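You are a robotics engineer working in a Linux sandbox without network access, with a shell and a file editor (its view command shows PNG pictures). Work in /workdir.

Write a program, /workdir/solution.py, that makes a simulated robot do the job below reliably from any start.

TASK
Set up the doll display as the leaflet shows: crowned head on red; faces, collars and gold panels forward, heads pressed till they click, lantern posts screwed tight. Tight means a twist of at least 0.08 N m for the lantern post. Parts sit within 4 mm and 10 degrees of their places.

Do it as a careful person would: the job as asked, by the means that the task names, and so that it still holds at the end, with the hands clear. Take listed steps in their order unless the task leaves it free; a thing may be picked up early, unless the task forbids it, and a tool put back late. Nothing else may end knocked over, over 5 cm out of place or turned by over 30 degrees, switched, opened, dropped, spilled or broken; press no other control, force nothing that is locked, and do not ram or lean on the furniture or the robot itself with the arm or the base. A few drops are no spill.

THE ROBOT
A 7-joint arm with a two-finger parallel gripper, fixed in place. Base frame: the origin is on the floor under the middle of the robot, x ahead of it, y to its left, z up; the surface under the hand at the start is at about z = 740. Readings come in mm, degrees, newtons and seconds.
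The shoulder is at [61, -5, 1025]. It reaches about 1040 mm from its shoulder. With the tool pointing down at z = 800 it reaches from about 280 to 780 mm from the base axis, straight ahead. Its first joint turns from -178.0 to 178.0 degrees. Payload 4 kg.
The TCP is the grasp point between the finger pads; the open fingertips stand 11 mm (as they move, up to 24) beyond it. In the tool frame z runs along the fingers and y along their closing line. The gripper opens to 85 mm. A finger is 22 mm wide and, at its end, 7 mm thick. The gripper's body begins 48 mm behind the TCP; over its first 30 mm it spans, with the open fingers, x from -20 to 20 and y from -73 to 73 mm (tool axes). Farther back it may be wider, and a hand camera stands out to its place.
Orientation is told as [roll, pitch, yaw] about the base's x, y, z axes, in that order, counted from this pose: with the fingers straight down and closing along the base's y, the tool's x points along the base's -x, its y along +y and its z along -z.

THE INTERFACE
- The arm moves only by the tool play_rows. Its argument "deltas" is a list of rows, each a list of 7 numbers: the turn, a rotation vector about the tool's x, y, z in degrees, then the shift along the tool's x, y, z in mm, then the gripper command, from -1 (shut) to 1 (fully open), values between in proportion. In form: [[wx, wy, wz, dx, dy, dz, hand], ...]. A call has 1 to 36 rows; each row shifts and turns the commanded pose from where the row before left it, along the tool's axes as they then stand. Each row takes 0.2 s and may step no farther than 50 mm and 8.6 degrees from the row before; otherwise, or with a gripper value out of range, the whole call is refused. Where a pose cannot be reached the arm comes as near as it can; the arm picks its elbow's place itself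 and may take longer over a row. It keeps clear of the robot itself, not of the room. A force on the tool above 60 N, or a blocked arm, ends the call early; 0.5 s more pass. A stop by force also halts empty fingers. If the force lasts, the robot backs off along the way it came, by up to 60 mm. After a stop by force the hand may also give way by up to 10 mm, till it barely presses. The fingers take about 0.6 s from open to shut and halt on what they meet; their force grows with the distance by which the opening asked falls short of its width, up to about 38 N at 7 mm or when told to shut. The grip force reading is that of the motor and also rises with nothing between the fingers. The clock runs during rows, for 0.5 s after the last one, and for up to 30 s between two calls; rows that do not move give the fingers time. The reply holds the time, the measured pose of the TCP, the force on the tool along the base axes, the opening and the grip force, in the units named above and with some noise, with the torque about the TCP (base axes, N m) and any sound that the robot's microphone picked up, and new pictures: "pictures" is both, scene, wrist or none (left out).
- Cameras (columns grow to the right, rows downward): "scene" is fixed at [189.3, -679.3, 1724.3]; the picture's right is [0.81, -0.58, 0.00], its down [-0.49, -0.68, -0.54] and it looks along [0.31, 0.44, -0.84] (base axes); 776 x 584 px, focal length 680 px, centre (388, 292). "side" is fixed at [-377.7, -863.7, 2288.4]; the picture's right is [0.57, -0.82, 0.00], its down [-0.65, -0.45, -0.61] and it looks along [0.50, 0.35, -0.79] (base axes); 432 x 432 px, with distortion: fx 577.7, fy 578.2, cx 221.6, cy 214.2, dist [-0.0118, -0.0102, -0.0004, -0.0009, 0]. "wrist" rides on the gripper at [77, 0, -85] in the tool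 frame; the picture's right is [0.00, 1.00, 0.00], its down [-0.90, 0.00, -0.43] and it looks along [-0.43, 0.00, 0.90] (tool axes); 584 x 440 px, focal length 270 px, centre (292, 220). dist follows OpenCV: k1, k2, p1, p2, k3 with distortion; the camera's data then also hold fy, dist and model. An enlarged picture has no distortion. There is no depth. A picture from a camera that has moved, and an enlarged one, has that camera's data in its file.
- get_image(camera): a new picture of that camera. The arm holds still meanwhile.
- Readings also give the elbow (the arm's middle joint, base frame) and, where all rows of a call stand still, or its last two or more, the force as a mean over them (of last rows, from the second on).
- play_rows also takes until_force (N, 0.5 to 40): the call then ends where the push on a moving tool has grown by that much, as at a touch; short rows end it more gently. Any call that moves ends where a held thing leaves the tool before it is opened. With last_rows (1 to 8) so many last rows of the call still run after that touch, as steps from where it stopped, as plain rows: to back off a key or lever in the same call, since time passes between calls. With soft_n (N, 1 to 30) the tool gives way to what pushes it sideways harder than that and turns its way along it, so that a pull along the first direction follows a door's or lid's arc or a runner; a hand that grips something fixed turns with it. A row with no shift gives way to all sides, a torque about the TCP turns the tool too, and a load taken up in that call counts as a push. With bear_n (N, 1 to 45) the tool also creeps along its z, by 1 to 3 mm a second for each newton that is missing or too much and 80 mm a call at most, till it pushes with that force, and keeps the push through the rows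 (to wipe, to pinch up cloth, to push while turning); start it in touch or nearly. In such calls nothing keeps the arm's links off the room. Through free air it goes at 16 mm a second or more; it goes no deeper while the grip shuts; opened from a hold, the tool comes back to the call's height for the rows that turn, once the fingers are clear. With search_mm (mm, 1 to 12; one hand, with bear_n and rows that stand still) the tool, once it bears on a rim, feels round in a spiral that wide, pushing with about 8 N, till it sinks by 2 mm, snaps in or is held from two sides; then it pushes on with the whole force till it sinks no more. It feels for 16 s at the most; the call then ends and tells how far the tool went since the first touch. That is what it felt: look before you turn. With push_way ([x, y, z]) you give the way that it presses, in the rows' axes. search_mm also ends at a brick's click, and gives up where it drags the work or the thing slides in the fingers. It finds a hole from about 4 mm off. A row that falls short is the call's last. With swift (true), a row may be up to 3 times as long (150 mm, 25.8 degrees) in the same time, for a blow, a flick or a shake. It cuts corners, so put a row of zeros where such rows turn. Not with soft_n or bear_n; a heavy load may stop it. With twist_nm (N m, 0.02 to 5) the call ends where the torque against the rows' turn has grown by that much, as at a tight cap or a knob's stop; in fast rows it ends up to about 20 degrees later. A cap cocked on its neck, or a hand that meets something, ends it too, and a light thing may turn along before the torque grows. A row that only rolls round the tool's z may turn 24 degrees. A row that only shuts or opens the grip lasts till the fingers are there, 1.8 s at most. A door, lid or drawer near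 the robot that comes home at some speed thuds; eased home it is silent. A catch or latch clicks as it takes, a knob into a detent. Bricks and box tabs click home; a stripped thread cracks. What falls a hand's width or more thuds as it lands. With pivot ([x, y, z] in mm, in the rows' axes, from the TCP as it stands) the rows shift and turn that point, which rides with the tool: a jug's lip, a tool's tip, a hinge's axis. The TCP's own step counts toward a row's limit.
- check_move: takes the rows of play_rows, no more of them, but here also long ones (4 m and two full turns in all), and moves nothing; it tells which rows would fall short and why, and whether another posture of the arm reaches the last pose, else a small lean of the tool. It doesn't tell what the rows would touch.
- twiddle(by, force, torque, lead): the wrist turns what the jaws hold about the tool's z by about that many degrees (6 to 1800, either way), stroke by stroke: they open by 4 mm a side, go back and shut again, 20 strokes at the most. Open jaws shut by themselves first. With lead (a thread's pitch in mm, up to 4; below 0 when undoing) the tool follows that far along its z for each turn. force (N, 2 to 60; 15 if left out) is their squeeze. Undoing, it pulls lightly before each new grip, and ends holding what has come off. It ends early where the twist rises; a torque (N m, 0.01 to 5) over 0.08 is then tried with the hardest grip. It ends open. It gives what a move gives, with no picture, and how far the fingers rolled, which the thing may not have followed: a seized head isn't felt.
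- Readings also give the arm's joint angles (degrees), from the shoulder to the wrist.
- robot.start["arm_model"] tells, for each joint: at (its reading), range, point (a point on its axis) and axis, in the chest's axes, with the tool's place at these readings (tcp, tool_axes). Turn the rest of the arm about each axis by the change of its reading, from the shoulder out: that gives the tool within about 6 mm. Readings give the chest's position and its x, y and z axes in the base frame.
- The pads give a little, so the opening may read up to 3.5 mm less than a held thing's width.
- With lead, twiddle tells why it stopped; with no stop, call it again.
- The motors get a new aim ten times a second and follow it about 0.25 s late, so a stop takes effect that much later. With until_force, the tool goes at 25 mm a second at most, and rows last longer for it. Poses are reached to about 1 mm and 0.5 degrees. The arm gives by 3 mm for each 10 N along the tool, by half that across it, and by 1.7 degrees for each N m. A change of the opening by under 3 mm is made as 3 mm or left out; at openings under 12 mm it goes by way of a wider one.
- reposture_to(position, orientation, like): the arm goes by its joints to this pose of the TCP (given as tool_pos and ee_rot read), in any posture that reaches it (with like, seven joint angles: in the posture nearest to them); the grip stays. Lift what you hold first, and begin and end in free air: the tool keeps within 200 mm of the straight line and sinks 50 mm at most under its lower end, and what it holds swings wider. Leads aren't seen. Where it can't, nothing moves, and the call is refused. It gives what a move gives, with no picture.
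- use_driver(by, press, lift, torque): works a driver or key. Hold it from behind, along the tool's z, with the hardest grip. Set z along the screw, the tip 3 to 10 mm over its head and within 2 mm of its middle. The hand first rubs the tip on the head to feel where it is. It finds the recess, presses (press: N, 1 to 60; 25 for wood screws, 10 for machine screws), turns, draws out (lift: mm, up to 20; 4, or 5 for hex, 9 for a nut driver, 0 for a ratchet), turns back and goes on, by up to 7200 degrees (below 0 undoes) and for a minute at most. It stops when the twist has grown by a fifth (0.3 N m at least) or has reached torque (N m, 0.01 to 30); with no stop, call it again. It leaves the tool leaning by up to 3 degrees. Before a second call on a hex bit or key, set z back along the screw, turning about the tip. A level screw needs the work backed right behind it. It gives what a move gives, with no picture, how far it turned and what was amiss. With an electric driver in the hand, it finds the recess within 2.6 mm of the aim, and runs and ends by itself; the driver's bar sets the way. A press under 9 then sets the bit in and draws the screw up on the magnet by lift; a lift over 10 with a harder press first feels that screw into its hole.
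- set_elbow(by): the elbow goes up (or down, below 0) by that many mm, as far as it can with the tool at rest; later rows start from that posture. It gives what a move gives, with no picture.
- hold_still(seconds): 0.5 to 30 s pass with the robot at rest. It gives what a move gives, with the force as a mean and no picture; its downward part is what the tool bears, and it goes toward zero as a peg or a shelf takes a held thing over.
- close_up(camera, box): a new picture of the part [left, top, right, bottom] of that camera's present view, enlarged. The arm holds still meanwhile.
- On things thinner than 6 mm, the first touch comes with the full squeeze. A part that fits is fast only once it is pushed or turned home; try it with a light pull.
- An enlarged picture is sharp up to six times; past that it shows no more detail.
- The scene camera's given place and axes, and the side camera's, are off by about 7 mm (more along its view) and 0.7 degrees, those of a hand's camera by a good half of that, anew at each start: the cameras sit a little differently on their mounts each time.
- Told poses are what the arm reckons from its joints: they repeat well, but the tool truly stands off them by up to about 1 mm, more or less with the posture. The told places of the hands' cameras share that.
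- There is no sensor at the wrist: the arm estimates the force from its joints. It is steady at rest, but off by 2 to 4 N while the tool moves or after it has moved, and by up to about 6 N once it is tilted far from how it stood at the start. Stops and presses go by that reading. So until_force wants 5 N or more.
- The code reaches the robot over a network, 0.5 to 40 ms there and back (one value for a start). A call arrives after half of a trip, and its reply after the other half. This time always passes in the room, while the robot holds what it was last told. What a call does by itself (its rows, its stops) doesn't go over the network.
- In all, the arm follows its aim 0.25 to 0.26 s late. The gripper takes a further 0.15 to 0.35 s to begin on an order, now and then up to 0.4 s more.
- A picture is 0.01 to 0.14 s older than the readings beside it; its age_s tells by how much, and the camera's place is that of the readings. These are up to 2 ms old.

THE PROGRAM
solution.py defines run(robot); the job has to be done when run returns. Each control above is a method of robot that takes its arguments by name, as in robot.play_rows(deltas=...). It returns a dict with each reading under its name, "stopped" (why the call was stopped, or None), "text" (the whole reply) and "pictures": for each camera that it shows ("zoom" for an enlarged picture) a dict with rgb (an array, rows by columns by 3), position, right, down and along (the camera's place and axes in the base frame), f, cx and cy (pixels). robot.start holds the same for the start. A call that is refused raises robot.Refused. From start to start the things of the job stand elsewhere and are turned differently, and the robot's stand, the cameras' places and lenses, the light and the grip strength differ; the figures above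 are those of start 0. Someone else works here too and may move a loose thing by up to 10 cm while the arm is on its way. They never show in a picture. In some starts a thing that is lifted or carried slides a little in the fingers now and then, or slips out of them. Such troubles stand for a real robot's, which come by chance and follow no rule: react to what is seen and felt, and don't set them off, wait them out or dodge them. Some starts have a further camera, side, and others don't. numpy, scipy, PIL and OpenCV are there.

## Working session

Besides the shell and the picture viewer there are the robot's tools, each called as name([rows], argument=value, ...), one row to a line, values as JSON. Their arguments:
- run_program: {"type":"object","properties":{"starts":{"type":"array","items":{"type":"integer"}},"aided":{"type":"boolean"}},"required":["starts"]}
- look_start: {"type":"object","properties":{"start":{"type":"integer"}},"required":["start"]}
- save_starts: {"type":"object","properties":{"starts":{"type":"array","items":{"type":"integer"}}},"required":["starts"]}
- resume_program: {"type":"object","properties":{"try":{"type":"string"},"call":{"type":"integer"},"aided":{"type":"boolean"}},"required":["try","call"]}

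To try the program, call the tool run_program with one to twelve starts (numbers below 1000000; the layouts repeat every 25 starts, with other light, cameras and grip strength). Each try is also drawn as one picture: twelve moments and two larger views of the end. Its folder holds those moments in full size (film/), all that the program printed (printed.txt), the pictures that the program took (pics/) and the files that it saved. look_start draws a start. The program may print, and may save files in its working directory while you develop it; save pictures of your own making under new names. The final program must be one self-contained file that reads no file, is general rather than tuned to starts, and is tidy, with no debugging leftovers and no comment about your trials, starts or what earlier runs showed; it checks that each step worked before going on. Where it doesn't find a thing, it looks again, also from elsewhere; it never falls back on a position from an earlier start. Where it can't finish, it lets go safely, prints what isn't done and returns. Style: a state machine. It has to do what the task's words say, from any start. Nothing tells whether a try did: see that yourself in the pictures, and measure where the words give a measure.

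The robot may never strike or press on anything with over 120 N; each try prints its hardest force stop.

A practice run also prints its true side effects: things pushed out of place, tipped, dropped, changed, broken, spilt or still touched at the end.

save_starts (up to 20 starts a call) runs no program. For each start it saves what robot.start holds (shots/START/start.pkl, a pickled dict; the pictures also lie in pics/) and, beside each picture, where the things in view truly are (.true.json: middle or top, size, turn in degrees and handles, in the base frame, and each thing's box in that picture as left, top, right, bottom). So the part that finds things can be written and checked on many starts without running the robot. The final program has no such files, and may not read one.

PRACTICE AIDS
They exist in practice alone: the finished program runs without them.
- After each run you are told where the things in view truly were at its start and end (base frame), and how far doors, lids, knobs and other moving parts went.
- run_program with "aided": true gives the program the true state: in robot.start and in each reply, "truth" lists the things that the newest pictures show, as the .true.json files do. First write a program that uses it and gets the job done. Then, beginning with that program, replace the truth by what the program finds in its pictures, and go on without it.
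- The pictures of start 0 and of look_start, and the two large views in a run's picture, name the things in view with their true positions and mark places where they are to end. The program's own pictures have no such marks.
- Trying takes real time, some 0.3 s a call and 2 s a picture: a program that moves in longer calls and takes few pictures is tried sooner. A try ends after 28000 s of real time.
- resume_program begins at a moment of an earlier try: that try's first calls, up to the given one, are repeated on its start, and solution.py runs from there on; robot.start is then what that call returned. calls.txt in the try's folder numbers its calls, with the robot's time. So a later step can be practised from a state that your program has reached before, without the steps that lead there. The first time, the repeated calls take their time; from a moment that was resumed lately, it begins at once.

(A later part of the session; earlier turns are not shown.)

```bash
cd /workdir && cat src/d_vision.py
```

```text
# ---------------------------------------------------------------------------- seeing
# A colour is told against the table's: log brightness, log red over green, log green over blue.

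COLOUR_AXES = np.array([[1 / 3, 1, 0], [1 / 3, -1, 1], [1 / 3, 0, -1]], np.float32)
COLOURS = {                                    # mean and spread
    "table": ((-0.05, 0.0, 0.01), (0.2, 0.035, 0.04)),
    "white": ((0.25, 0.06, 0.11), (0.22, 0.045, 0.055)),
    "black": ((-1.3, 0.03, 0.04), (0.42, 0.1, 0.08)),
    "wood": ((-0.1, 0.24, 0.36), (0.3, 0.09, 0.09)),
    "gold": ((-0.2, 0.22, 0.6), (0.45, 0.1, 0.22)),
    "gilt": ((-0.25, 0.2, 0.8), (0.3, 0.07, 0.13)),
    "felt": ((-0.74, 0.98, 0.0), (0.25, 0.17, 0.06)),
    "rush": ((-0.32, -0.03, 0.45), (0.22, 0.04, 0.08)),
    "red": ((-0.8, 1.1, 0.12), (0.45, 0.45, 0.15)),
    "blue": ((-0.7, -0.28, -0.45), (0.4, 0.17, 0.2)),
    "green": ((-0.7, -0.42, 0.5), (0.32, 0.2, 0.14)),
    "pink": ((0.0, 0.46, -0.05), (0.27, 0.13, 0.06)),
    "bark": ((-1.0, 0.22, 0.15), (0.35, 0.1, 0.1)),
}
MATERIALS = list(COLOURS)
FAIR = 0.3                                     # the least quality of a fit that confirms a thing
GOOD = 0.42                                    # the least with which a thing is newly found
CELL = 4.0
RANDOM = np.random.default_rng(0)


def likeness(colours, material):
    """From 0 to 1, how well colours (three planes) go with a material."""
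    distance = sum(((plane - mean) / spread) ** 2 for plane, mean, spread in zip(colours, *COLOURS[material]))
    return 1 / (1 + (distance / 6) ** 2)


class View:
    """A picture of the hand camera, with the pose of the tool and the opening of the fingers."""

    def __init__(self, picture, tool, gap, mount):
        self.rgb = cv2.GaussianBlur(picture["rgb"].astype(np.float32), (0, 0), 0.7)
        self.focal, self.centre = picture["f"], np.array([picture["cx"], picture["cy"]]) - 0.5
        self.tool, self.grains = tool, {}
        self.set_mount(mount)
        self.fingers = [Box(high - low, "black", shift(*(low + high)[:2] / 2 * [1, side], low[2]))
                        for low, high in hand_boxes(gap)[:4] for side in (-1, 1)]
        self.inside = np.pad(np.ones(np.subtract(self.rgb.shape[:2], 6), bool), 3).ravel()
        self.open = self.inside & ~self.covered([apply(tool @ box.pose, box.corners) for box in self.fingers])

    def set_mount(self, mount):
        self.pose = self.tool @ mount
        self.local, self.eye = inverse(self.pose), self.pose[:3, 3]

    def project(self, points, local=None):
        seen = apply(self.local if local is None else local, points)
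        return self.centre + self.focal * seen[..., :2] / np.maximum(seen[..., 2:], 1)

    def scale(self, point):
        """Pixels for each mm at a point."""
        return self.focal / np.linalg.norm(point - self.eye)

    def covered(self, clouds):
        """The pixels within the hulls of these clouds of points."""
        mask = np.zeros(self.rgb.shape[:2], np.uint8)
        for cloud in clouds:
            cv2.fillConvexPoly(mask, cv2.convexHull(self.project(cloud).clip(-9000, 9000).astype(np.int32)), 1)
        return mask.ravel() > 0

    def cells(self, points, poses=np.eye(4)):
        """The pixels, counted row by row, of points at one pose or at many; on the border if they are outside."""
        frames = (self.local @ poses)[..., :3, :].astype(np.float32)
        seen = frames.reshape(-1, 4) @ np.c_[points, np.ones(len(points))].T.astype(np.float32)
        x, y, z = np.moveaxis(seen.reshape(frames.shape[:-1] + (len(points),)), -2, 0)
        scale, (rows, columns) = np.float32(self.focal) / np.maximum(z, 1), self.rgb.shape[:2]
        u, v = (self.centre + 0.5).astype(np.float32)
        return (y * scale + v).clip(0, rows - 1).astype(np.int32) * columns + (x * scale + u).clip(0, columns - 1).astype(np.int32)

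    def shows(self, points, things):
        """Which points are in the picture and hidden neither by the fingers nor by these things."""
        shown = self.inside[self.cells(points)]
        for solids, pose in [(self.fingers, self.tool)] + [(thing.kind.shape.solids, thing.pose) for thing in things]:
            local = inverse(pose)
            shown[shown] = ~hidden(solids, apply(local, points[shown]), apply(local, self.eye))
        return shown

    def table_tone(self, things=()):
        """The colour of the table in this picture, if enough of it shows."""
        x, y = np.mgrid[-900:900:7.0, -900:900:7.0].reshape(2, -1)
        near = (np.hypot(x, y) > 250) & (np.hypot(x, y) < 900)
        cells = self.cells(np.c_[x + SHOULDER[0], y, 0 * x + TABLE_Z][near])
        bare = self.open & ~self.covered([apply(thing.pose, thing.kind.shape.hull) for thing in things])
        tones = self.rgb.reshape(-1, 3)[cells[bare[cells]]]
        grey = (np.ptp(np.log(tones + 8), axis=1) < 0.35) & (tones.mean(axis=1) > 50)
        return np.median(tones[grey], axis=0) if grey.sum() > max(40, 0.15 * len(tones)) else None

    def set_tone(self, tone):
        """Given the table's colour, rates each pixel, in per cent, as each material."""
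        self.tone = tone
        self.colours = np.log((self.rgb / tone.astype(np.float32) + 0.06) / 1.06) @ COLOUR_AXES
        planes = self.colours.reshape(-1, 3).T.copy()
        self.ratings = np.array([100 * likeness(planes, material) for material in MATERIALS]).astype(np.int8)
        self.ratings[1:] -= self.ratings[0] // 2

    def grain(self, blur):
        """For each pixel, the direction across the edges near it (as a doubled angle) and how clear it is."""
        blur = 2.0 ** round(np.log2(np.clip(blur, 1, 16)))
        if blur not in self.grains:
            levels = cv2.GaussianBlur(self.colours * np.float32([1, 0.7, 0.7]), (0, 0), 0.5 * blur)
            dy, dx = (blur * np.gradient(levels, axis=k) for k in (0, 1))
            xx, yy, xy = (cv2.GaussianBlur(np.einsum("ijk,ijk->ij", a, b), (0, 0), 0.7 * blur).ravel()
                          for a, b in ((dx, dx), (dy, dy), (dx, dy)))
            self.grains[blur] = self.inside * (xx - yy + 2j * xy) / (xx + yy + 0.06 ** 2)
        return self.grains[blur]

    def normals(self, points, tangents):
        along = unit(self.project(points + 0.1 * tangents) - self.project(points))
        return np.c_[-along[:, 1], along[:, 0]]

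    def find_edges(self, points, tangents, reach):
        """Looks across the edges of a model for those of the picture, up to so many pixels away.
        Gives which were found, their pixels and their normals."""
        pixels, normals = self.project(points), self.normals(points, tangents)
        offsets = np.arange(-np.ceil(reach) - 1.5, np.ceil(reach) + 1.6, 0.5)
        profiles = 0
        for side in (-1.5, 0, 1.5):
            grid = (pixels + side * normals[:, ::-1] * [1, -1])[:, None] + offsets[:, None] * normals[:, None]
            profiles += cv2.remap(self.rgb, *np.moveaxis(grid, -1, 0).astype(np.float32), cv2.INTER_CUBIC) / 3
        slopes = np.linalg.norm(profiles[:, 2:] - profiles[:, :-2], axis=-1)
        left, middle, right, offsets = slopes[:, :-2], slopes[:, 1:-1], slopes[:, 2:], offsets[2:-2]
        merit = (middle >= left) * (middle > right) * (middle > 4) * middle * np.exp(-(offsets / reach) ** 2)
        best = np.arange(len(points)), merit.argmax(axis=1)
        curvature = np.minimum(left - 2 * middle + right, -1e-6)[best]
        offset = offsets[best[1]] + 0.25 * (left - right)[best] / curvature
        return (merit[best] > 0) & (abs(offset) < reach), pixels + offset[:, None] * normals, normals


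class Patches:
    """Spots of known colour on a thing and on what it holds, in its frame."""

    def __init__(self, thing, riders, count, view=None, others=()):
        """There are about so many of them. Given a view, only those that show in it are kept."""
        spacing = 2.0 ** np.clip(np.round(np.log2(2.2 * thing.kind.shape.radius / np.sqrt(count))), 0, 4)
        rows, materials = [], []
        for member, place in [(thing, np.eye(4))] + [(rider, rider.place) for rider in riders]:
            points, normals, areas, names = member.kind.shape.surface(spacing)
            rows.append(np.c_[apply(place, points), normals @ place[:3, :3].T, areas])
            materials += list(names)
        rows, keep = np.vstack(rows), np.array(materials) != "any"
        keep &= RANDOM.random(len(rows)) < count / len(rows)
        if view is not None:
            points = apply(thing.pose, rows[:, :3])
            facing = np.sum(rows[:, 3:6] @ thing.pose[:3, :3].T * unit(view.eye - points), axis=1)
            keep &= facing > 0.2
            total = rows[keep, 6] @ facing[keep]
            keep[keep] = view.shows(points[keep], [thing, *riders, *others])
            self.share = rows[keep, 6] @ facing[keep] / total
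        self.points, self.normals, self.areas = (rows[keep, k].astype(np.float32) for k in (np.s_[:3], np.s_[3:6], 6))
        self.materials = np.array([MATERIALS.index(name) for name in np.array(materials)[keep]], int)
        self.sighted = view is not None

    def agreement(self, poses, view):
        """For each pose, the sum of how well the colours agree, and the sum of the weights."""
        eyes = np.einsum("nji,nj->ni", poses[:, :3, :3], view.eye - poses[:, :3, 3]).astype(np.float32)
        facing = (eyes @ self.normals.T - np.sum(self.points * self.normals, axis=1)) / np.linalg.norm(eyes, axis=1)[:, None]
        cells = view.cells(self.points, poses)
        weights = np.maximum(facing - 0.15, 0) * (view.inside if self.sighted else view.open)[cells]
        return np.array([weights * view.ratings[self.materials, cells] @ self.areas / 100, weights @ self.areas])


class Sight:
    """What a view should show of a thing near its present pose."""

    def __init__(self, thing, view, things):
        others = [other for other in things if other is not thing and may_hide(other, thing, view.eye)]
        riders = riders_of(thing, things)
        self.view, self.patches = view, Patches(thing, riders, 1500, view, others)
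        lines = []
        for member in [thing] + riders * (thing.kind is RACK):
            points, tangents = member.kind.shape.edges(apply(inverse(member.pose), view.eye))
            shown = view.shows(apply(member.pose, points), [other for other in [thing] + others if other is not member])
            place = inverse(thing.pose) @ member.pose
            lines.append((apply(place, points[shown]), tangents[shown] @ place[:3, :3].T))
        self.points, self.tangents = (np.vstack(column) for column in zip(*lines))
        self.scale, self.turned = view.scale(thing.centre), self.tangents @ thing.pose[:3, :3].T
        self.across = (view.normals(apply(thing.pose, self.points), self.turned) @ [1, -1j]) ** 2

    def merit(self, poses, blur):
        """For each pose, how well the colours and how well the edges (blurred by so many mm) agree."""
        agreed, weight = self.patches.agreement(poses, self.view)
        step = len(self.points) // 250 + 1
        edges = np.real(self.view.grain(blur * self.scale)[self.view.cells(self.points[::step], poses)] * self.across[::step])
        return np.array([agreed / np.maximum(weight, 1e-6), edges.mean(axis=1)])

    def match(self, pose, reach):
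        """The model's points that have an edge in the picture, with its pixels and normals."""
        found, pixels, normals = self.view.find_edges(apply(pose, self.points), self.turned, reach)
        return self.points[found], pixels[found], normals[found]


def riders_of(thing, things):
    return [other for other in things if other.holder is thing]


def may_hide(other, thing, eye):
    a, b = other.centre - eye, thing.centre - eye
    widths = [np.degrees(np.arcsin(min(1, t.kind.shape.radius / np.linalg.norm(ray)))) for t, ray in ((other, a), (thing, b))]
    return angle_between(a, b) < sum(widths) or max(widths) == 90


def by_sight(thing, views):
    """The views, with those first that show a thing whole and large."""
    def worth(view):
        return np.mean(view.open[view.cells(thing.kind.shape.hull, thing.pose)]) ** 2 * view.scale(thing.centre)

    return sorted(views, key=worth, reverse=True)


def sights(thing, views, things, most):
    seen = [Sight(thing, view, things) for view in by_sight(thing, views)[:most + 1]]
    seen = [sight for sight in seen if sight.patches.share > 0.15 and len(sight.points) > 12]
    return sorted(seen, key=lambda sight: -sight.patches.share * sight.scale)[:most]


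def fit(thing, views, things, spread, frame=None, most=3):
    """Moves a thing to where its model agrees best with the views, and tells how well, from 0 to 1.
    spread tells how far off it may be along and about the axes of the frame."""
    frame = free_frame(thing) if frame is None else frame
    spread, rest = np.array(spread) + 1e-4, inverse(frame) @ thing.pose
    radius = thing.kind.shape.radius

    def at(steps):
        return frame @ motion(steps) @ rest

    step, scatter = np.zeros(6), np.diag(spread ** 2)
    for stage in range(3):
        seen = sights(thing, views, things, most)
        if not seen:
            return 0.0
        weights = np.array([sight.patches.share for sight in seen])
        weights /= weights.sum()
        blur = max(0.3, 0.4 * max(*spread[:3], np.radians(max(spread[3:])) * radius / 2) / 4 ** stage)
        for _ in range(5 * (stage < 2)):
            steps = step + RANDOM.normal(size=(90, 6)) @ np.linalg.cholesky(scatter).T
            merit = sum(w * sight.merit(at(steps), blur).sum(axis=0) for w, sight in zip(weights, seen))
            best = steps[np.argsort(0.01 * np.sum((steps / spread) ** 2, axis=1) - merit)[:12]]
            step, scatter = best.mean(axis=0), 0.3 * scatter + 0.9 * np.cov(best.T)
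        thing.pose = at(step)
    for reach in (1.0, 0.7, 0.5, 0.4):
        information, pull = np.diag(spread ** -2), -step / spread ** 2
        poses = at(step + np.vstack([np.zeros(6), 0.01 * np.eye(6)]))
        for sight in seen:
            span = reach * max(3.5, 1.5 * sight.scale)
            points, pixels, normals = sight.match(poses[0], span)
            misses = np.array([np.sum((pixels - sight.view.project(apply(pose, points))) * normals, axis=1) for pose in poses])
            slopes = (misses[0] - misses[1:]) / 0.01
            trust = 1 / (1 + (3 * misses[0] / span) ** 2) ** 2 / span ** 2
            information += slopes * trust @ slopes.T
            pull += slopes * trust @ misses[0]
        step = step + np.linalg.solve(information, pull)
    thing.pose = at(step)
    merit = sum(w * sight.merit(thing.pose[None], 0.4)[:, 0] for w, sight in zip(weights, seen))
    return np.sqrt(np.prod(np.maximum(merit, 0)))


def best_fit(thing, views, things, spreads, frame=None):
    """Fits a thing with each of these spreads, and keeps the first result unless a later one is clearly better."""
    start, quality, pose = thing.pose, 0.0, thing.pose
    for spread in spreads:
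        thing.pose = start
        trial = fit(thing, views, things, spread, frame)
        if trial > 1.08 * quality:
            quality, pose = trial, thing.pose
    thing.pose = pose
    return quality


def spin(thing, views, things, step=5):
    """Turns a thing about its own axis to where its colours agree best."""
    poses = np.array([thing.pose @ turn("z", angle) for angle in range(0, 360, step)])
    patches = Patches(thing, riders_of(thing, things), 6000)
    agreed, weight = sum(patches.agreement(poses, view) for view in views)
    thing.pose = poses[np.argmax(agreed / (weight + 1e-6))]


def is_gone(thing, view, things):
    """Whether a view shows that a thing is no longer in its place."""
    return any(sight.patches.share > 0.4 and sight.scale > 0.55
               and np.prod(np.maximum(sight.merit(thing.pose[None], 2.0), 0)) < 0.2 ** 2
               for sight in sights(thing, [view], things, 1))


def free_frame(thing):
    """An upright frame at the point about which a thing turns; its x runs along the axis of one that lies."""
    pivot = apply(thing.pose, (0, 0, thing.kind.grips[-1].height)) if thing.kind.grips else thing.centre
    return shift(*pivot) @ turn("z", heading(thing.pose[:3, 2 if 30 < lean(thing.pose) < 150 else 0]))


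def leeway(thing, shift_by, turn_by):
    """The spread for fitting a thing that rests on something."""
    if 30 < lean(thing.pose) < 150:
        rolls = thing.kind.period == 360 and thing.kind is not PANEL
        return shift_by, shift_by, 0.5, 2 * turn_by * rolls, 1.0 + 0.5 * turn_by * rolls, turn_by
    return shift_by, shift_by, 0, 0, 0, turn_by * (thing.kind.period > 0)


def ground(point, things):
    """The height of the flat top that lies under a point."""
    for thing in things:
        if thing.kind in (PLINTH, BLOCK):
            x, y, _ = apply(inverse(thing.pose), point)
            if (np.abs([x, y]) < thing.kind.shape.bounds[1, :2]).all():
                return thing.pose[2, 3] + (20 if thing.kind is BLOCK else 0)
    return TABLE_Z


def recognise(thing, views, things, rests, reach):
    """Fits a thing that is near its present place, in any of these ways of resting and turned anyhow."""
    kind, (x, y, _) = thing.kind, apply(thing.pose, thing.kind.patch)
    patches, best_views = Patches(thing, riders_of(thing, things), 300), by_sight(thing, views)[:3]
    rests = np.array([shift(*-apply(rest, kind.patch)[:2]) @ rest for rest in rests])
    count, height = 3000, ground(thing.centre, [other for other in things if other is not thing])
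    steps, ways = np.tile([x, y, height, 0, 0, 0], (count, 1)), RANDOM.integers(len(rests), size=count)
    spread = np.array([reach, reach, 0, 0, 0, 360])
    for stage in range(3):
        steps = steps + RANDOM.normal(size=(count, 6)) * spread
        poses = motion(steps) @ rests[ways]
        agreed, weight = sum(patches.agreement(poses, view) for view in best_views)
        merit = agreed / (weight + 0.1 * weight.max() + 1e-6)
        order, count = np.argsort(-merit)[:150], 1500
        steps, ways = np.repeat(steps[order], 10, axis=0), np.repeat(ways[order], 10)
        spread = np.array([reach / 4, reach / 4, 0, 0, 0, 16]) / (1 + stage)
    tried, results = [], [(0.0, thing.pose)]
    for k in order[merit[order] > max(0.25, 0.85 * merit.max())]:
        if len(tried) < 4 and all(mismatch(kind, poses[k], pose)[1] > 40 for pose in tried):
            thing.pose = poses[k]
            tried.append(poses[k])
            results.append((fit(thing, views, things, leeway(thing, 2 + kind.shape.radius / 16, 10)), thing.pose))
    quality, thing.pose = max(results, key=lambda result: result[0])
    return quality


def floor_plan(height):
    """A grid of points over all that the arm reaches."""
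    x, y = np.mgrid[-200:1100:CELL, -1000:1000:CELL]
    return np.stack([x, y, 0 * x + TABLE_Z + height], axis=-1)


def table_outline(views):
    """The corners of the table's top, as far as the views show it."""
    grid, sums = floor_plan(0), 0
    for view in views:
        cells = view.cells(grid.reshape(-1, 3)).reshape(grid.shape[:2])
        sums += view.open[cells] * (view.ratings[0, cells] - 50.0)
    labels, _ = ndimage.label(ndimage.binary_opening(sums > 25, iterations=4))
    largest = np.bincount(labels[labels > 0], minlength=2).argmax()
    return cv2.convexHull(grid[labels == largest, :2].astype(np.float32))


def inset(table, point):
    """How far a point lies within the table's outline."""
    return cv2.pointPolygonTest(table, (float(point[0]), float(point[1])), True)


def spots(kind, views, things, table):
    """Places where a patch of a kind's colour stands apart and is none of the known things, the best first."""
    grid = floor_plan(apply(kind.rests[0], kind.patch)[2] + 5)
    sums = np.zeros((3, grid.size // 3))
    for view in views:
        cells = view.cells(grid.reshape(-1, 3))
        shown = view.open[cells]
        cells = cells[shown]
        known = np.maximum(view.ratings[0, cells] / 100, view.covered([apply(t.pose, t.kind.shape.hull) for t in things])[cells])
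        patch = np.maximum(view.ratings[MATERIALS.index(kind.colour), cells] / 100, 0) * (1 - known)
        sums[:, shown] += [patch, known, np.ones(len(known))]
    patch, known = (sums[:2] / np.maximum(sums[2], 1)).reshape(2, *grid.shape[:2])
    top = cv2.fillConvexPoly(np.zeros(patch.shape), ((table[:, 0] - grid[0, 0, :2]) / CELL)[:, ::-1].astype(np.int32), 1)
    patch, known = patch * top, np.maximum(known, 1 - top)
    span = int(min(kind.shape.radius + 20, 130) / CELL)
    response = ndimage.gaussian_filter(patch, kind.patch_radius / CELL / 2) * (0.05 + ndimage.uniform_filter(known, 2 * span) ** 2)
    peaks = (response == ndimage.maximum_filter(response, span)) & (response > 0.01)
    return grid[peaks][np.argsort(-response[peaks])]


def overlap(thing, things):
    """The share of a thing's surface that lies within other things."""
    points = apply(thing.pose, thing.kind.shape.surface(4.0)[0][::3])
    points = (points + thing.centre) / 2
    return np.mean(np.any([solid.contains(apply(inverse(other.pose), points))
                           for other in things for solid in other.kind.shape.solids] + [points[:, 2] < TABLE_Z], axis=0))


def discover(lost, views, things, table, usual=True):
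    """Looks for those of the things whose places are unknown, and places the ones that it finds."""
    options = []
    for kind, thing in {thing.kind: thing for thing in lost}.items():
        rests = kind.rests[:kind.usual] if usual else kind.rests
        for spot in spots(kind, views, present(things), table)[:sum(other.kind is kind for other in lost) + 4]:
            thing.place = shift(*spot[:2] - apply(rests[0], kind.patch)[:2], TABLE_Z) @ rests[0]
            options.append((recognise(thing, views, present(things), rests, 5 + kind.patch_radius / 3), kind, thing.place))
            thing.place = None
    for quality, kind, pose in sorted(options, key=lambda option: -option[0]):
        thing = next((thing for thing in lost if thing.kind is kind and not thing.known), None)
        if thing and quality > GOOD and overlap(Thing(kind, pose), present(things)) < 0.2:
            thing.place = pose


def present(things):
    return [thing for thing in things if thing.known]


def calibrate(plinth, views):
    """The camera's true mount on the hand, from views of the plinth."""
    matches = []
    for view in views:
        seen = Thing(PLINTH, plinth.pose)
        if fit(seen, [view], [], (5, 5, 5, 0.4, 0.4, 1)) > FAIR:
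            sight = Sight(seen, view, [])
            if sight.patches.share > 0.5:
                matches.append((view, *sight.match(seen.pose, 1.5)))
    if len(matches) < 3:
        raise Trouble("the plinth did not show well enough to calibrate the camera")

    def model(x):
        return CAMERA @ motion(x[:6]), nudged(plinth.pose, [*x[6:8], 0, 0, 0, x[8]])

    def misses(x):
        mount, pose = model(x)
        rows = [np.sum((pixels - view.project(points, inverse(view.tool @ mount) @ pose)) * normals, axis=1)
                for view, points, pixels, normals in matches]
        return np.concatenate(rows + [x / [1, 1, 1, 0.1, 0.1, 0.1, 9, 9, 9]])

    x = least_squares(misses, np.zeros(9), loss="soft_l1").x
    return model(x)


class Camera:
    """The camera on the hand."""

    def __init__(self, arm):
        self.arm, self.mount, self.tone = arm, CAMERA, np.full(3, 128.0)

    def wide(self, things):
        view = View(self.arm.picture(), self.arm.pose, self.arm.gap, self.mount)
        tone = view.table_tone(things)
        self.tone = self.tone if tone is None else tone
        view.set_tone(self.tone)
        return view

    def zoom(self, wide, thing):
        """An enlarged view of a thing, from where the wide one was taken."""
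        pixels, size = wide.project(apply(thing.pose, thing.kind.shape.hull)), np.array(wide.rgb.shape[1::-1])
        extent = size * np.clip(np.max((np.ptp(pixels, axis=0) + 16 * wide.scale(thing.centre)) / size), 1 / 6, 1)
        corner = np.clip((pixels.min(axis=0) + pixels.max(axis=0) - extent) / 2, 0, size - extent)
        left, top, right, bottom = box = np.r_[corner, corner + extent].astype(int).tolist()
        view = View(self.arm.picture(box), self.arm.pose, self.arm.gap, self.mount)
        view.set_tone(wide.tone * view.rgb.mean() / wide.rgb[top:bottom, left:right].mean())
        return view
```

```bash
cd /workdir && cat src/f_task.py dev/hooks.py dev/mk.sh dev/lib.py dev/util.py
```

```text
# ---------------------------------------------------------------------------- the job

TOUCH = 7.0             # the force, in N, that counts as a touch
TIGHT = 0.15            # the twist, in N m, at which a post counts as tight
MOST_TROUBLES = 9       # with one part, before the job is given up
# Where a part that has missed its holder is tried next: along the camera's view, and across it.
POKES = ((0, 0), (1.8, 0), (-1.8, 0), (0, 1.6), (0, -1.6), (3.6, 0), (-3.6, 0), (1.8, 1.8), (-1.8, -1.8), (1.8, -1.8), (-1.8, 1.8))


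@dataclass(eq=False)
class Job:
    kind: Kind
    seat: np.ndarray
    part: Thing = None
    placed: bool = False
    done: bool = False
    troubles: int = 0


class Builder:
    """The state machine. Each state is a method that returns the next one."""

    def __init__(self, robot):
        self.arm = Arm(robot)
        self.camera = Camera(self.arm)
        self.plinth, self.rack, self.block = Thing(PLINTH), Thing(RACK), Thing(BLOCK)
        self.fixtures = [self.plinth, self.rack, self.block, Thing(LEAFLET)]
        self.jobs = [Job(kind, seat) for kind, seat in LEAFLET_ORDER]
        self.parts = [Thing(job.kind) for job in self.jobs if job.kind is not PANEL]
        self.parts += [Thing(PANEL, slot, self.rack) for slot in RACK_SLOTS]
        self.job = self.jobs[0]
        self.table = self.transfer = self.goal = None
        self.last_seen = {}
        self.set_up = False

    def run(self):
        state = self.survey
        while state:
            try:
                state = state()
            except (Trouble, self.arm.robot.Refused, ValueError) as trouble:
                print(f"{self.job.kind.name}: {trouble}")
                self.job.troubles += 1
                state = self.recover if self.job.troubles <= MOST_TROUBLES else self.give_up

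    # ------------------------------------------------------------------------ what is known

    @property
    def things(self):
        return present(self.fixtures + self.parts)

    @property
    def others(self):
        return [thing for thing in self.things if thing is not self.job.part]

    @property
    def lost(self):
        return [thing for thing in self.fixtures + self.parts if thing.place is None]

    @property
    def holding(self):
        return self.job.part is not None and self.job.part.holder is self.arm

    def lose(self, thing):
        self.last_seen[thing] = Thing(thing.kind, thing.pose)
        thing.place = thing.holder = None

    def check_hold(self):
        if self.holding and self.arm.gap < self.transfer.grip.width - 6:
            self.lose(self.job.part)
            raise Trouble("it slipped out of the fingers")

    def travel(self, pose, opening=None):
        """Goes through free air to a pose."""
        arm, load = self.arm, Thing(self.job.kind, self.job.part.place) if self.holding else None
        arm.opening = arm.opening if opening is None else opening
        path = route(arm.aim, pose, Obstacles(self.others if load else self.things), max(arm.gap, arm.opening), load)
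        arrived = arm.follow(path, rest=1)
        self.check_hold()
        if not arrived:
            raise Trouble("the arm was stopped on its way")
        arm.straighten()

    def view_from(self, poses):
        """A picture from the first of these poses that the arm can get to."""
        for pose in poses:
            if Obstacles(self.others).room(pose, hand_boxes(FULL_GAP)) >= FREE:
                self.travel(pose, None if self.holding else FULL_GAP)
                return [self.camera.wide(self.things)]
        return []

    def look_round(self):
        """A picture from where the arm stands; the loose things that it shows to be gone count as lost."""
        view, things = self.camera.wide(self.things), self.things
        for thing in things:
            if thing.holder is None and is_gone(thing, view, things):
                print(f"the {thing.kind.name} has been moved")
                self.lose(thing)
        return view

    def find(self, views, usual):
        """Looks in the views for what is lost: first for the large things, last for the dark ones."""
        def rank(thing):
            return 0 if thing is self.plinth else 1 if thing in self.fixtures else 2 + (thing.kind.colour == "black")

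        rack_lost = not self.rack.known
        for _, group in itertools.groupby(sorted(self.lost, key=rank), key=rank):
            discover(list(group), views, self.fixtures + self.parts, self.table, usual)
        if rack_lost and self.rack.known:
            spin(self.rack, views, self.things, 180)

    # ------------------------------------------------------------------------ finding things

    def survey(self):
        """Looks over the whole table, and calibrates the camera on the plinth."""
        arm = self.arm
        arm.go(raised(arm.aim, max(0, 1110 - arm.aim[2, 3])))
        bearing = np.clip(heading(arm.pose[:3, 3] - SHOULDER), -45, 75)
        arm.reposture(shift(*SHOULDER[:2]) @ turn("z", bearing) @ tool_at((480, 0, 1110), 180, 20))
        views = [view for pose in survey_poses(-5.0 * self.job.troubles) for view in self.view_from([pose])]
        self.table, self.plinth.place = table_outline(views), None
        discover([self.plinth], views, self.fixtures, self.table)
        if not self.plinth.known:
            raise Trouble("the plinth was not found")
        self.adjust_camera(views)
        self.find(views, usual=True)
        for turn_by, tilts in ((-85, (10, 20, 30, 40)), (85, (10, 20, 30, 40)), (0, (35, 20))):
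            views += self.view_from(viewpoints(self.plinth.pose[:3, 3], 290, turn_by, tilts))
        self.adjust_camera(views)
        self.find(views, usual=True)
        self.set_up = True
        return self.search if self.lost else self.choose

    def adjust_camera(self, views):
        self.camera.mount, self.plinth.pose = calibrate(self.plinth, views)
        for view in views:
            view.set_mount(self.camera.mount)

    def search(self):
        """Looks for lost things: from several sides where they were last, then all over the table."""
        places = [seen.centre * [1, 1, 0] + TABLE_Z * UP for seen in self.last_seen.values()]
        rounds = [[viewpoints(place, distance, turn_by, tilts) for place in places]
                  for distance, turn_by, tilts in ((340, 0, (10, 20, 30)), (340, 70, (10, 25, 35)), (420, -70, (10, 25, 35)))]
        rounds.append([[pose] for pose in survey_poses(12 - 3 * self.job.troubles)])
        views = []
        for stations in rounds:
            if self.lost and stations:
                views += [view for poses in stations for view in self.view_from(poses)]
                self.find(views, usual=False)
        self.last_seen.clear()
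        return self.choose

    # ------------------------------------------------------------------------ taking a part

    def choose(self):
        """Takes up the leaflet's next part; of several like ones, the farthest."""
        job = next((job for job in self.jobs if not job.done), None)
        if job is None:
            return self.inspect
        self.job = job
        if job.part is None:
            taken = [other.part for other in self.jobs]
            job.part = max((part for part in self.parts if part.kind is job.kind and part not in taken),
                           key=lambda part: np.linalg.norm(part.centre - SHOULDER) if part.known else 0)
        if not (job.part.known and self.plinth.known):
            raise Trouble("it or the plinth was not found")
        return self.screw if job.placed else self.plan

    def destinations(self):
        """Holders with poses for the part: its seat, and then where it can be set down to be taken anew."""
        part, kind = self.job.part, self.job.kind
        yield self.plinth, alike(kind, self.plinth.pose @ self.job.seat)
        stand, seats = (self.rack, RACK_SLOTS) if kind is PANEL else (self.block, BLOCK_HOLES)
        if kind in (PANEL, *HEADS, *TREES) and stand.known:
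            filled = [rider.place[:2, 3] for rider in riders_of(stand, self.things)]
            yield stand, [stand.pose @ seat @ turn("z", yaw) for seat in seats for yaw in range(0, 360, 180 if kind is PANEL else 30)
                          if all(np.linalg.norm(seat[:2, 3] - place) > 20 for place in filled)]
        spots_free = free_spots(part.centre, self.others, self.table)
        for rest in kind.rests:
            if lean(rest) < 135:
                yield None, [shift(*spot) @ turn("z", yaw) @ rest for spot in spots_free for yaw in range(0, 360, 30)]

    def plan(self):
        held = self.transfer.grip if self.holding else None
        for holder, poses in self.destinations():
            transfer = plan_transfer(self.job.part, poses, self.others, held)
            if transfer:
                self.transfer, self.goal = transfer, Thing(self.job.kind, transfer.goal)
                self.goal.hand_over(holder)
                return self.carry if held else self.approach
        raise Trouble("there is no room to grasp it")

    def approach(self):
        """Goes above the part and looks at it closely."""
        part, expected = self.job.part, self.job.part.pose
        self.travel(raised(expected @ self.transfer.grasp, APPROACH), self.transfer.gaps[0])
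        view = self.look_round()
        if not self.last_seen:
            self.identify(part, view)
        if self.last_seen:
            return self.search
        part.pose = matched(part.kind, part.pose, expected)
        distance, angle = mismatch(part.kind, part.pose, expected)
        return self.plan if distance > 2.5 or angle > 4 else self.grip

    def identify(self, part, view):
        """Finds a part's exact pose, and which way its front is turned."""
        if part.holder is not None:
            if best_fit(part.holder, [view], self.things, [leeway(part.holder, 3, 2), leeway(part.holder, 30, 10)]) < FAIR:
                return self.lose(part.holder)
        else:
            best_fit(part, [view], self.things, [leeway(part, 2, 4), leeway(part, 8, 15)])
        close = [self.camera.zoom(view, part)]
        if part.kind.period == 360 and part.kind is not PANEL:
            spin(part, close, self.things)
        if fit(part, close, self.things, leeway(part, 1, 3)) < FAIR:
            self.lose(part)

    def grip(self):
        arm, part, grip = self.arm, self.job.part, self.transfer.grip
        tool = part.pose @ self.transfer.grasp
        arm.settle(raised(tool, 24), stride=30)
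        if not arm.go(tool, stride=5, until_force=TOUCH + 2) and arm.pose[2, 3] > tool[2, 3] + 2.5:
            raise Trouble("the fingers met something on their way down")
        arm.set_fingers(0)
        if not -4.5 < arm.gap - grip.width < 2.5:
            arm.set_fingers(self.transfer.gaps[0])
            raise Trouble("the fingers did not close on it as they should")
        part.hand_over(arm)
        part.place = shift(0, -apply(part.place, (0, 0, grip.height))[1]) @ part.place
        arm.go(raised(arm.aim, APPROACH), stride=25)
        self.check_hold()
        return self.carry

    # ------------------------------------------------------------------------ setting it in

    @property
    def lead(self):
        """How far above its goal the part meets what is to hold it."""
        return {None: 0, self.rack: 22, self.block: 15}.get(self.goal.holder, self.job.kind.lead)

    def tool_for(self, pose):
        return pose @ inverse(self.job.part.place)

    def height(self):
        return self.job.part.pose[2, 3] - self.goal.pose[2, 3]

    def carry(self):
        """Brings the part above its goal, and looks where the holder is and how the part lies in the fingers."""
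        part, holder, grip = self.job.part, self.goal.holder, self.transfer.grip
        self.travel(raised(self.tool_for(self.goal.pose), self.lead + HOVER))
        view = self.look_round()
        if holder and holder.known:
            if best_fit(holder, [view], self.things, [leeway(holder, 2, 1), leeway(holder, 30, 10)]) < FAIR:
                self.lose(holder)
        if self.last_seen:
            return self.search
        frame = self.arm.pose.copy()
        frame[:3, 3] = apply(part.pose, (0, 0, grip.height))
        spreads = [(2, 0.7, 2, 2, 3, 2), (6, 1, 6, 6, 15, 6)]
        quality = best_fit(part, [self.camera.zoom(view, part)], self.things, spreads, frame)
        self.check_hold()
        if quality < FAIR:
            raise Trouble("it could not be made out in the fingers")
        change = np.abs(difference(self.tool_for(self.goal.pose), self.transfer.goal @ self.transfer.grasp))
        return self.plan if change[:3].max() > 6 or change[3:].max() > 7 else self.insert

    def insert(self):
        """Lowers the part by touch, and tries nearby where it lands on the rim."""
        arm, home = self.arm, self.job.kind.proud * (self.goal.holder is self.plinth) + 2.0
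        along = heading(self.goal.pose[:3, 3] - (arm.pose @ self.camera.mount)[:3, 3])
        for poke in POKES:
            tool = shift(*apply(turn("z", along), (*poke, 0))) @ self.tool_for(self.goal.pose)
            arm.settle(raised(tool, self.lead + 3), stride=10)
            for force in (TOUCH, TOUCH, TOUCH + 5):
                arm.go(raised(arm.aim, -self.height() - 3), stride=2.5, until_force=force)
                self.check_hold()
                if self.height() < home:
                    return self.press if self.job.kind in HEADS and self.goal.holder is self.plinth else self.release
                if abs(self.height() - self.lead) < 1.5:
                    break
            stuck = self.height() < self.lead - 2.5
            arm.go(raised(arm.aim, self.lead + 3 - self.height()), stride=10)
            if stuck:
                break
        raise Trouble("it did not go into its place")

    def press(self):
        """Presses a head till it clicks."""
        for force in (18, 24, 30):
            self.arm.go(raised(self.arm.aim, -12), stride=1.5, until_force=force)
            clicked = self.arm.reply.get("heard")
            self.arm.go(raised(self.arm.aim, 1.5))
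            if clicked:
                return self.release
        raise Trouble("it did not click")

    def release(self):
        part, goal = self.job.part, self.goal
        part.holder, part.place = goal.holder, goal.place
        if part.kind is POST and goal.holder:
            part.pose = raised(part.pose, POST.proud)
        self.arm.set_fingers(self.transfer.gaps[1])
        self.arm.go(raised(self.arm.aim, APPROACH), stride=20)
        if goal.holder is self.plinth:
            return self.verify
        self.job.troubles += 1
        return self.plan

    def is_seated(self, part, view):
        """Whether a part shows in its place; if it shows near it, it is known to be there from now on."""
        seat, close = part.pose, [self.camera.zoom(view, part)]
        if fit(part, close, self.things, (1.5, 1.5, 2, 2, 2, 4 * (part.kind.period > 0))) < FAIR:
            part.pose = seat
            return None
        distance, angle = mismatch(part.kind, part.pose, seat)
        if distance < 3.5 and angle < 8:
            part.pose = seat
        return distance < 3.5 and angle < 8

    def verify(self):
        job, view = self.job, self.camera.wide(self.things)
        fit(self.plinth, [view], self.things, leeway(self.plinth, 2, 1))
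        seated = self.is_seated(job.part, view)
        for turn_by in (0, 70):
            for view in self.view_from(viewpoints(job.part.centre, 240, turn_by)) if not seated else ():
                seated = self.is_seated(job.part, view)
        if seated is None:
            self.lose(job.part)
        if not seated:
            raise Trouble("it does not sit in its place")
        job.placed, job.done = True, job.kind is not POST
        return self.choose

    def screw(self):
        """Turns a post down by its cup, stroke by stroke, till it holds against the fingers."""
        arm, post, grip = self.arm, self.job.part, POST.grips[0]
        pitch, yaws = plan_strokes(post, self.others)
        grasp = grip.tool(yaws[0], pitch)
        self.travel(raised(post.pose @ grasp, APPROACH), grip.width + SLACK)
        view = self.look_round()
        if self.plinth.known and best_fit(self.plinth, [view], self.things, [leeway(self.plinth, 2, 1), leeway(self.plinth, 30, 10)]) < FAIR:
            self.lose(self.plinth)
        if self.last_seen:
            return self.search
        start = raised(post.pose @ grasp, -POST.proud / 2)
        arm.settle(raised(start, 20), stride=30)
        if not arm.go(start, stride=5, until_force=TOUCH + 2) and arm.pose[2, 3] > start[2, 3] + 2.5:
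            raise Trouble("the fingers met something on their way down")
        angles, sweep = (yaws[0] - yaws[1:], 8.4) if pitch else (yaws[0] - yaws[:0:-3][::-1], 23.0)

        def roll(sign):
            return arm.follow([arm.aim @ inverse(grasp) @ turn("z", sign * angle) @ grasp for angle in angles], sweep=sweep)

        for _ in range(int(2400 / angles[-1]) + 1):
            arm.set_fingers(0)
            if not -4.5 < arm.gap - grip.width < 2.5:
                arm.set_fingers(grip.width + SLACK)
                self.job.placed = False
                self.lose(post)
                raise Trouble("it is no longer on its stud")
            if not roll(-1):
                raise Trouble("the hand was stopped as it turned")
            arm.follow([], rest=3)
            twist = arm.reply["torque"][2]
            arm.set_fingers(grip.width + SLACK, rest=4)
            if twist - arm.reply["torque"][2] > TIGHT:
                post.pose = raised(post.pose, -POST.proud)
                self.job.done = True
                return self.choose
            if not roll(1):
                raise Trouble("the hand was stopped as it turned")
            arm.settle(start)
        raise Trouble("it did not get tight")

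    # ------------------------------------------------------------------------ troubles, and the end

    def recover(self):
        """Rises clear, and takes the job up again from what is known."""
        if not self.set_up:
            return self.survey
        self.check_hold()
        if not self.holding and self.job.kind is POST and self.job.placed:
            self.arm.set_fingers(POST.grips[0].width + SLACK)
        self.arm.straighten()
        if np.isfinite(strain(raised(self.arm.aim, 30))):
            self.arm.go(raised(self.arm.aim, 30), stride=15)
        needed = self.plinth.known and (self.job.part is None or self.job.part.known)
        return self.choose if needed and not self.last_seen else self.search

    def inspect(self):
        """Looks at the finished display from the front."""
        for view in self.view_from(viewpoints(self.plinth.pose[:3, 3] + 40 * UP, 340, 0, (30, 20, 40))):
            fit(self.plinth, [view], self.things, leeway(self.plinth, 2, 1))
        return self.finish

    def give_up(self):
        """Sets down what the hand holds."""
        try:
            if self.holding:
                spot = free_spots(self.job.part.centre, self.others, self.table)[0]
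                self.travel(shift(*spot + 90 * UP - self.job.part.centre) @ self.arm.aim)
        except (Trouble, self.arm.robot.Refused) as trouble:
            print(trouble)
        try:
            if self.holding:
                self.arm.go(raised(self.arm.aim, TABLE_Z - self.job.part.centre[2]), stride=4, until_force=TOUCH)
                self.arm.set_fingers(self.transfer.gaps[0])
            self.arm.go(raised(self.arm.aim, 80), stride=20)
        except (Trouble, self.arm.robot.Refused) as trouble:
            print(trouble)
        return self.finish

    def finish(self):
        undone = [job.kind.name for job in self.jobs if not job.done]
        print("Not done: " + ", ".join(undone) if undone else "The display is set up.")


def run(robot):
    Builder(robot).run()


# ======== development hooks
import time, pickle, os, sys, traceback
np.set_printoptions(precision=1, suppress=True, linewidth=200)
LOG = open('log.txt', 'w', buffering=1); os.makedirs('v', exist_ok=True); DEV = dict(n=0, t0=time.time(), b=None)
KINDS = {k.name: k for k in list(globals().values()) if isinstance(k, Kind)}
def log(*a): print('%4d %5.0f' % (DEV['n'], DEV['b'].arm.reply.get('clock', 0)), *a, file=LOG)
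def world(b):
    T = b.fixtures + b.parts
    return [(t.kind.name, t.place, None if t.holder is None else 'arm' if t.holder is b.arm else T.index(t.holder)) for t in T]
def wrap_state(name):
    f = getattr(Builder, name)
    def g(self):
        DEV['b'] = self; t = time.process_time(); log('==', name, self.job.kind.name if name != 'choose' else '')
        if name in ('choose', 'carry', 'screw'):
            T = self.fixtures + self.parts
            pickle.dump(dict(world=world(self), jobs=[(T.index(j.part) if j.part else None, j.placed, j.done) for j in self.jobs], mount=self.camera.mount, tone=self.camera.tone, table=self.table, opening=self.arm.opening, state=name, job=self.jobs.index(self.job),
                             transfer=self.transfer and (self.job.kind.grips.index(self.transfer.grip) if self.transfer.grip in self.job.kind.grips else 0, self.transfer.grasp, self.transfer.goal, self.transfer.gaps),
                             goal=self.goal and (self.goal.place, self.goal.holder and T.index(self.goal.holder))), open('v/state%04d.pkl' % DEV['n'], 'wb'))
        try: r = f(self)
        except Exception as e:
            log('  !!', repr(e), '' if isinstance(e, Trouble) else traceback.format_exc()); raise
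        if name == 'plan':
            tr = self.transfer; g = tr.grasp
            log('  plan', self.goal.holder.kind.name if self.goal.holder else 'table', 'w', tr.grip.width, 'gaps', tr.gaps, 'cost %.1f' % tr.cost, 'tilt', round(180 - lean(self.job.part.pose @ g)), round(180 - lean(tr.goal @ g)), 'cpu %.1f' % (time.process_time() - t))
        if name in ('survey', 'search'): log('  lost', [t.kind.name for t in self.lost], 'cpu %.1f' % (time.process_time() - t), 'mount', difference(inverse(CAMERA) @ self.camera.mount, np.eye(4)))
        return r
    setattr(Builder, name, g)
for _n in 'survey search choose plan approach grip carry insert press release verify screw recover inspect give_up finish'.split(): wrap_state(_n)
def wrap_fit(name):
    f = globals()[name]
    def g(thing, views, things, *a, **k):
        top = sys._getframe(1).f_code.co_name not in ('best_fit', 'recognise', 'calibrate'); before = thing.pose
        q = f(thing, views, things, *a, **k)
        if top: log('  %s %s q=%s' % (name, thing.kind.name, q and round(q, 2)), 'view', [getattr(v, 'id', 0) for v in views][:3], 'moved', difference(thing.pose, before))
        if top and len(views) == 1 and name != 'spin': DEV.setdefault('fits', []).append((views[0].id, thing.kind.name, before, thing.pose)); pickle.dump(DEV['fits'], open('v/fits.pkl', 'wb'))
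        return q
    globals()[name] = g
for _n in ('fit', 'best_fit', 'spin'): wrap_fit(_n)
def wrap_cam(name):
    f = getattr(Camera, name)
    def g(self, *a):
        v = f(self, *a); v.id = DEV['n']; p = DEV['pic']
        pickle.dump(dict(pic=dict(jpg=cv2.imencode('.png', p['rgb'])[1], f=p['f'], cx=p['cx'], cy=p['cy']), pose=v.tool, gap=self.arm.gap, mount=self.mount, tone=v.tone, world=world(DEV['b'])), open('v/%04d.pkl' % v.id, 'wb'))
        return v
    setattr(Camera, name, g)
wrap_cam('wide'); wrap_cam('zoom')
class Spy:
    def __init__(s, r): s.r = r; s.start = r.start; s.Refused = r.Refused
    def __getattr__(s, name):
        def g(**k):
            r = getattr(s.r, name)(**k); DEV['n'] += 1
            if name in ('get_image', 'close_up'): DEV['pic'] = list(r['pictures'].values())[0]
            b = DEV['b']; extra = ''
            if name == 'play_rows' and 'until_force' in k and b.holding:
                P = shift(*r['tool_pos']); P[:3, :3] = Rotation.from_euler('xyz', r['ee_rot'], degrees=True).as_matrix() @ FLIP[:3, :3]
                extra = difference(inverse(b.goal.pose) @ P @ b.job.part.place, np.eye(4))
            if name == 'set_elbow' or r.get('stopped') or r.get('heard') or 'until_force' in k or (name == 'play_rows' and not np.any(np.array(k['deltas'])[:, :6])):
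                log('   ', name[:5], k.get('until_force', ''), extra, 'F', r['contact_force'], 'Tz', r['torque'][2], 'gap', r['finger_gap'], 'q3', r['joint angles'][2], 'HEARD ' + str(r['heard']) if r.get('heard') else '', str(r['stopped'] or '')[:50])
            return r
        return g
def restore(b, run, n):
    S = pickle.load(open('/workdir/runs/%s/v/state%04d.pkl' % (run, n), 'rb')); T = b.fixtures + b.parts; DEV['n'] = n
    for t, (_, place, h) in zip(T, S['world']): t.place, t.holder = place, None if h is None else b.arm if h == 'arm' else T[h]
    for j, (p, placed, done) in zip(b.jobs, S['jobs']): j.part, j.placed, j.done = None if p is None else T[p], placed, done
    b.camera.mount, b.camera.tone, b.table, b.arm.opening, b.job, b.set_up = S['mount'], S['tone'], S['table'], S['opening'], b.jobs[S['job']], True
    if S['transfer']: b.transfer = Transfer(b.job.kind.grips[S['transfer'][0]], *S['transfer'][1:], 0)
    if S['goal']: b.goal = Thing(b.job.kind, S['goal'][0], None if S['goal'][1] is None else T[S['goal'][1]])
    first = getattr(b, S['state']); b.survey = first
def run(robot):
    b = DEV['b'] = Builder(Spy(robot))
    if RESUME: restore(b, *RESUME)
    if STOP: setattr(b, STOP, lambda: None)
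    try: b.run()
    finally: log('end real %.0f cpu %.0f' % (time.time() - DEV['t0'], time.process_time())); pickle.dump((world(b), b.table), open('v/end.pkl', 'wb'))
# mk.sh [RESUME tuple] [STOP state] [extra file]
cd /workdir; cat src/[a-f]_*.py dev/hooks.py $3 > solution.py; echo "RESUME=${1:-None}; STOP=${2:-None}" >> solution.py; python -m py_compile solution.py
import sys,time;sys.path.insert(0,'/workdir/dev')
from util import *
for f in sorted(glob.glob('/workdir/src/[a-e]_*.py')): exec(compile(open(f).read(),f,'exec'))
np.set_printoptions(precision=2,suppress=True,linewidth=170)
KN={'doll plinth':PLINTH,'screen panel':PANEL,'rush mat':MAT,'blue doll body':BLUE_BODY,'red doll body':RED_BODY,'tree tub':TUB,'green toy tree':GREEN_TREE,'pink toy tree':PINK_TREE,'lantern globe':GLOBE,'capped doll head':CAPPED_HEAD,'lantern post':POST}
def draw(view,things,scale=1.0,names=False):
    im=cv2.resize(view.rgb[:,:,::-1].astype(np.uint8),None,fx=scale,fy=scale,interpolation=cv2.INTER_CUBIC).copy()
    for t in things:
        if apply(view.local,t.centre)[2]<20: continue
        X=apply(t.pose,t.kind.shape.edges(apply(inverse(t.pose),view.eye))[0]);X=X[view.shows(X,[o for o in things if o is not t and may_hide(o,t,view.eye)])]
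        for p in (view.project(X)+.5)*scale-.5: cv2.circle(im,tuple(np.round(p*16).astype(int)),9,(255,255,0),-1,cv2.LINE_AA,4)
        if names and len(X): cv2.putText(im,t.kind.name[:7],tuple((view.project(t.centre)*scale+[10,-10]).astype(int)),0,0.4,(0,255,255),1,cv2.LINE_AA)
    return im
import json,cv2,numpy as np,sys,pickle,glob,os
sys.path.insert(0,'/workdir/dev')
from sheet import sheet
def load(f):
    f=f[:-4] if f.endswith('.png') else f
    p=json.load(open(f+'.json'))
    for k in ('position','right','down','along'): p[k]=np.array(p[k])
    p['rgb']=cv2.imread(f+'.png')[:,:,::-1].copy()
    return p
def truth(i):
    return json.load(open(f'/workdir/shots/{i%25}/pics/000_scene.true.json'))['things']
def save(f,rgb): cv2.imwrite(f,np.ascontiguousarray(rgb[:,:,::-1]))
```

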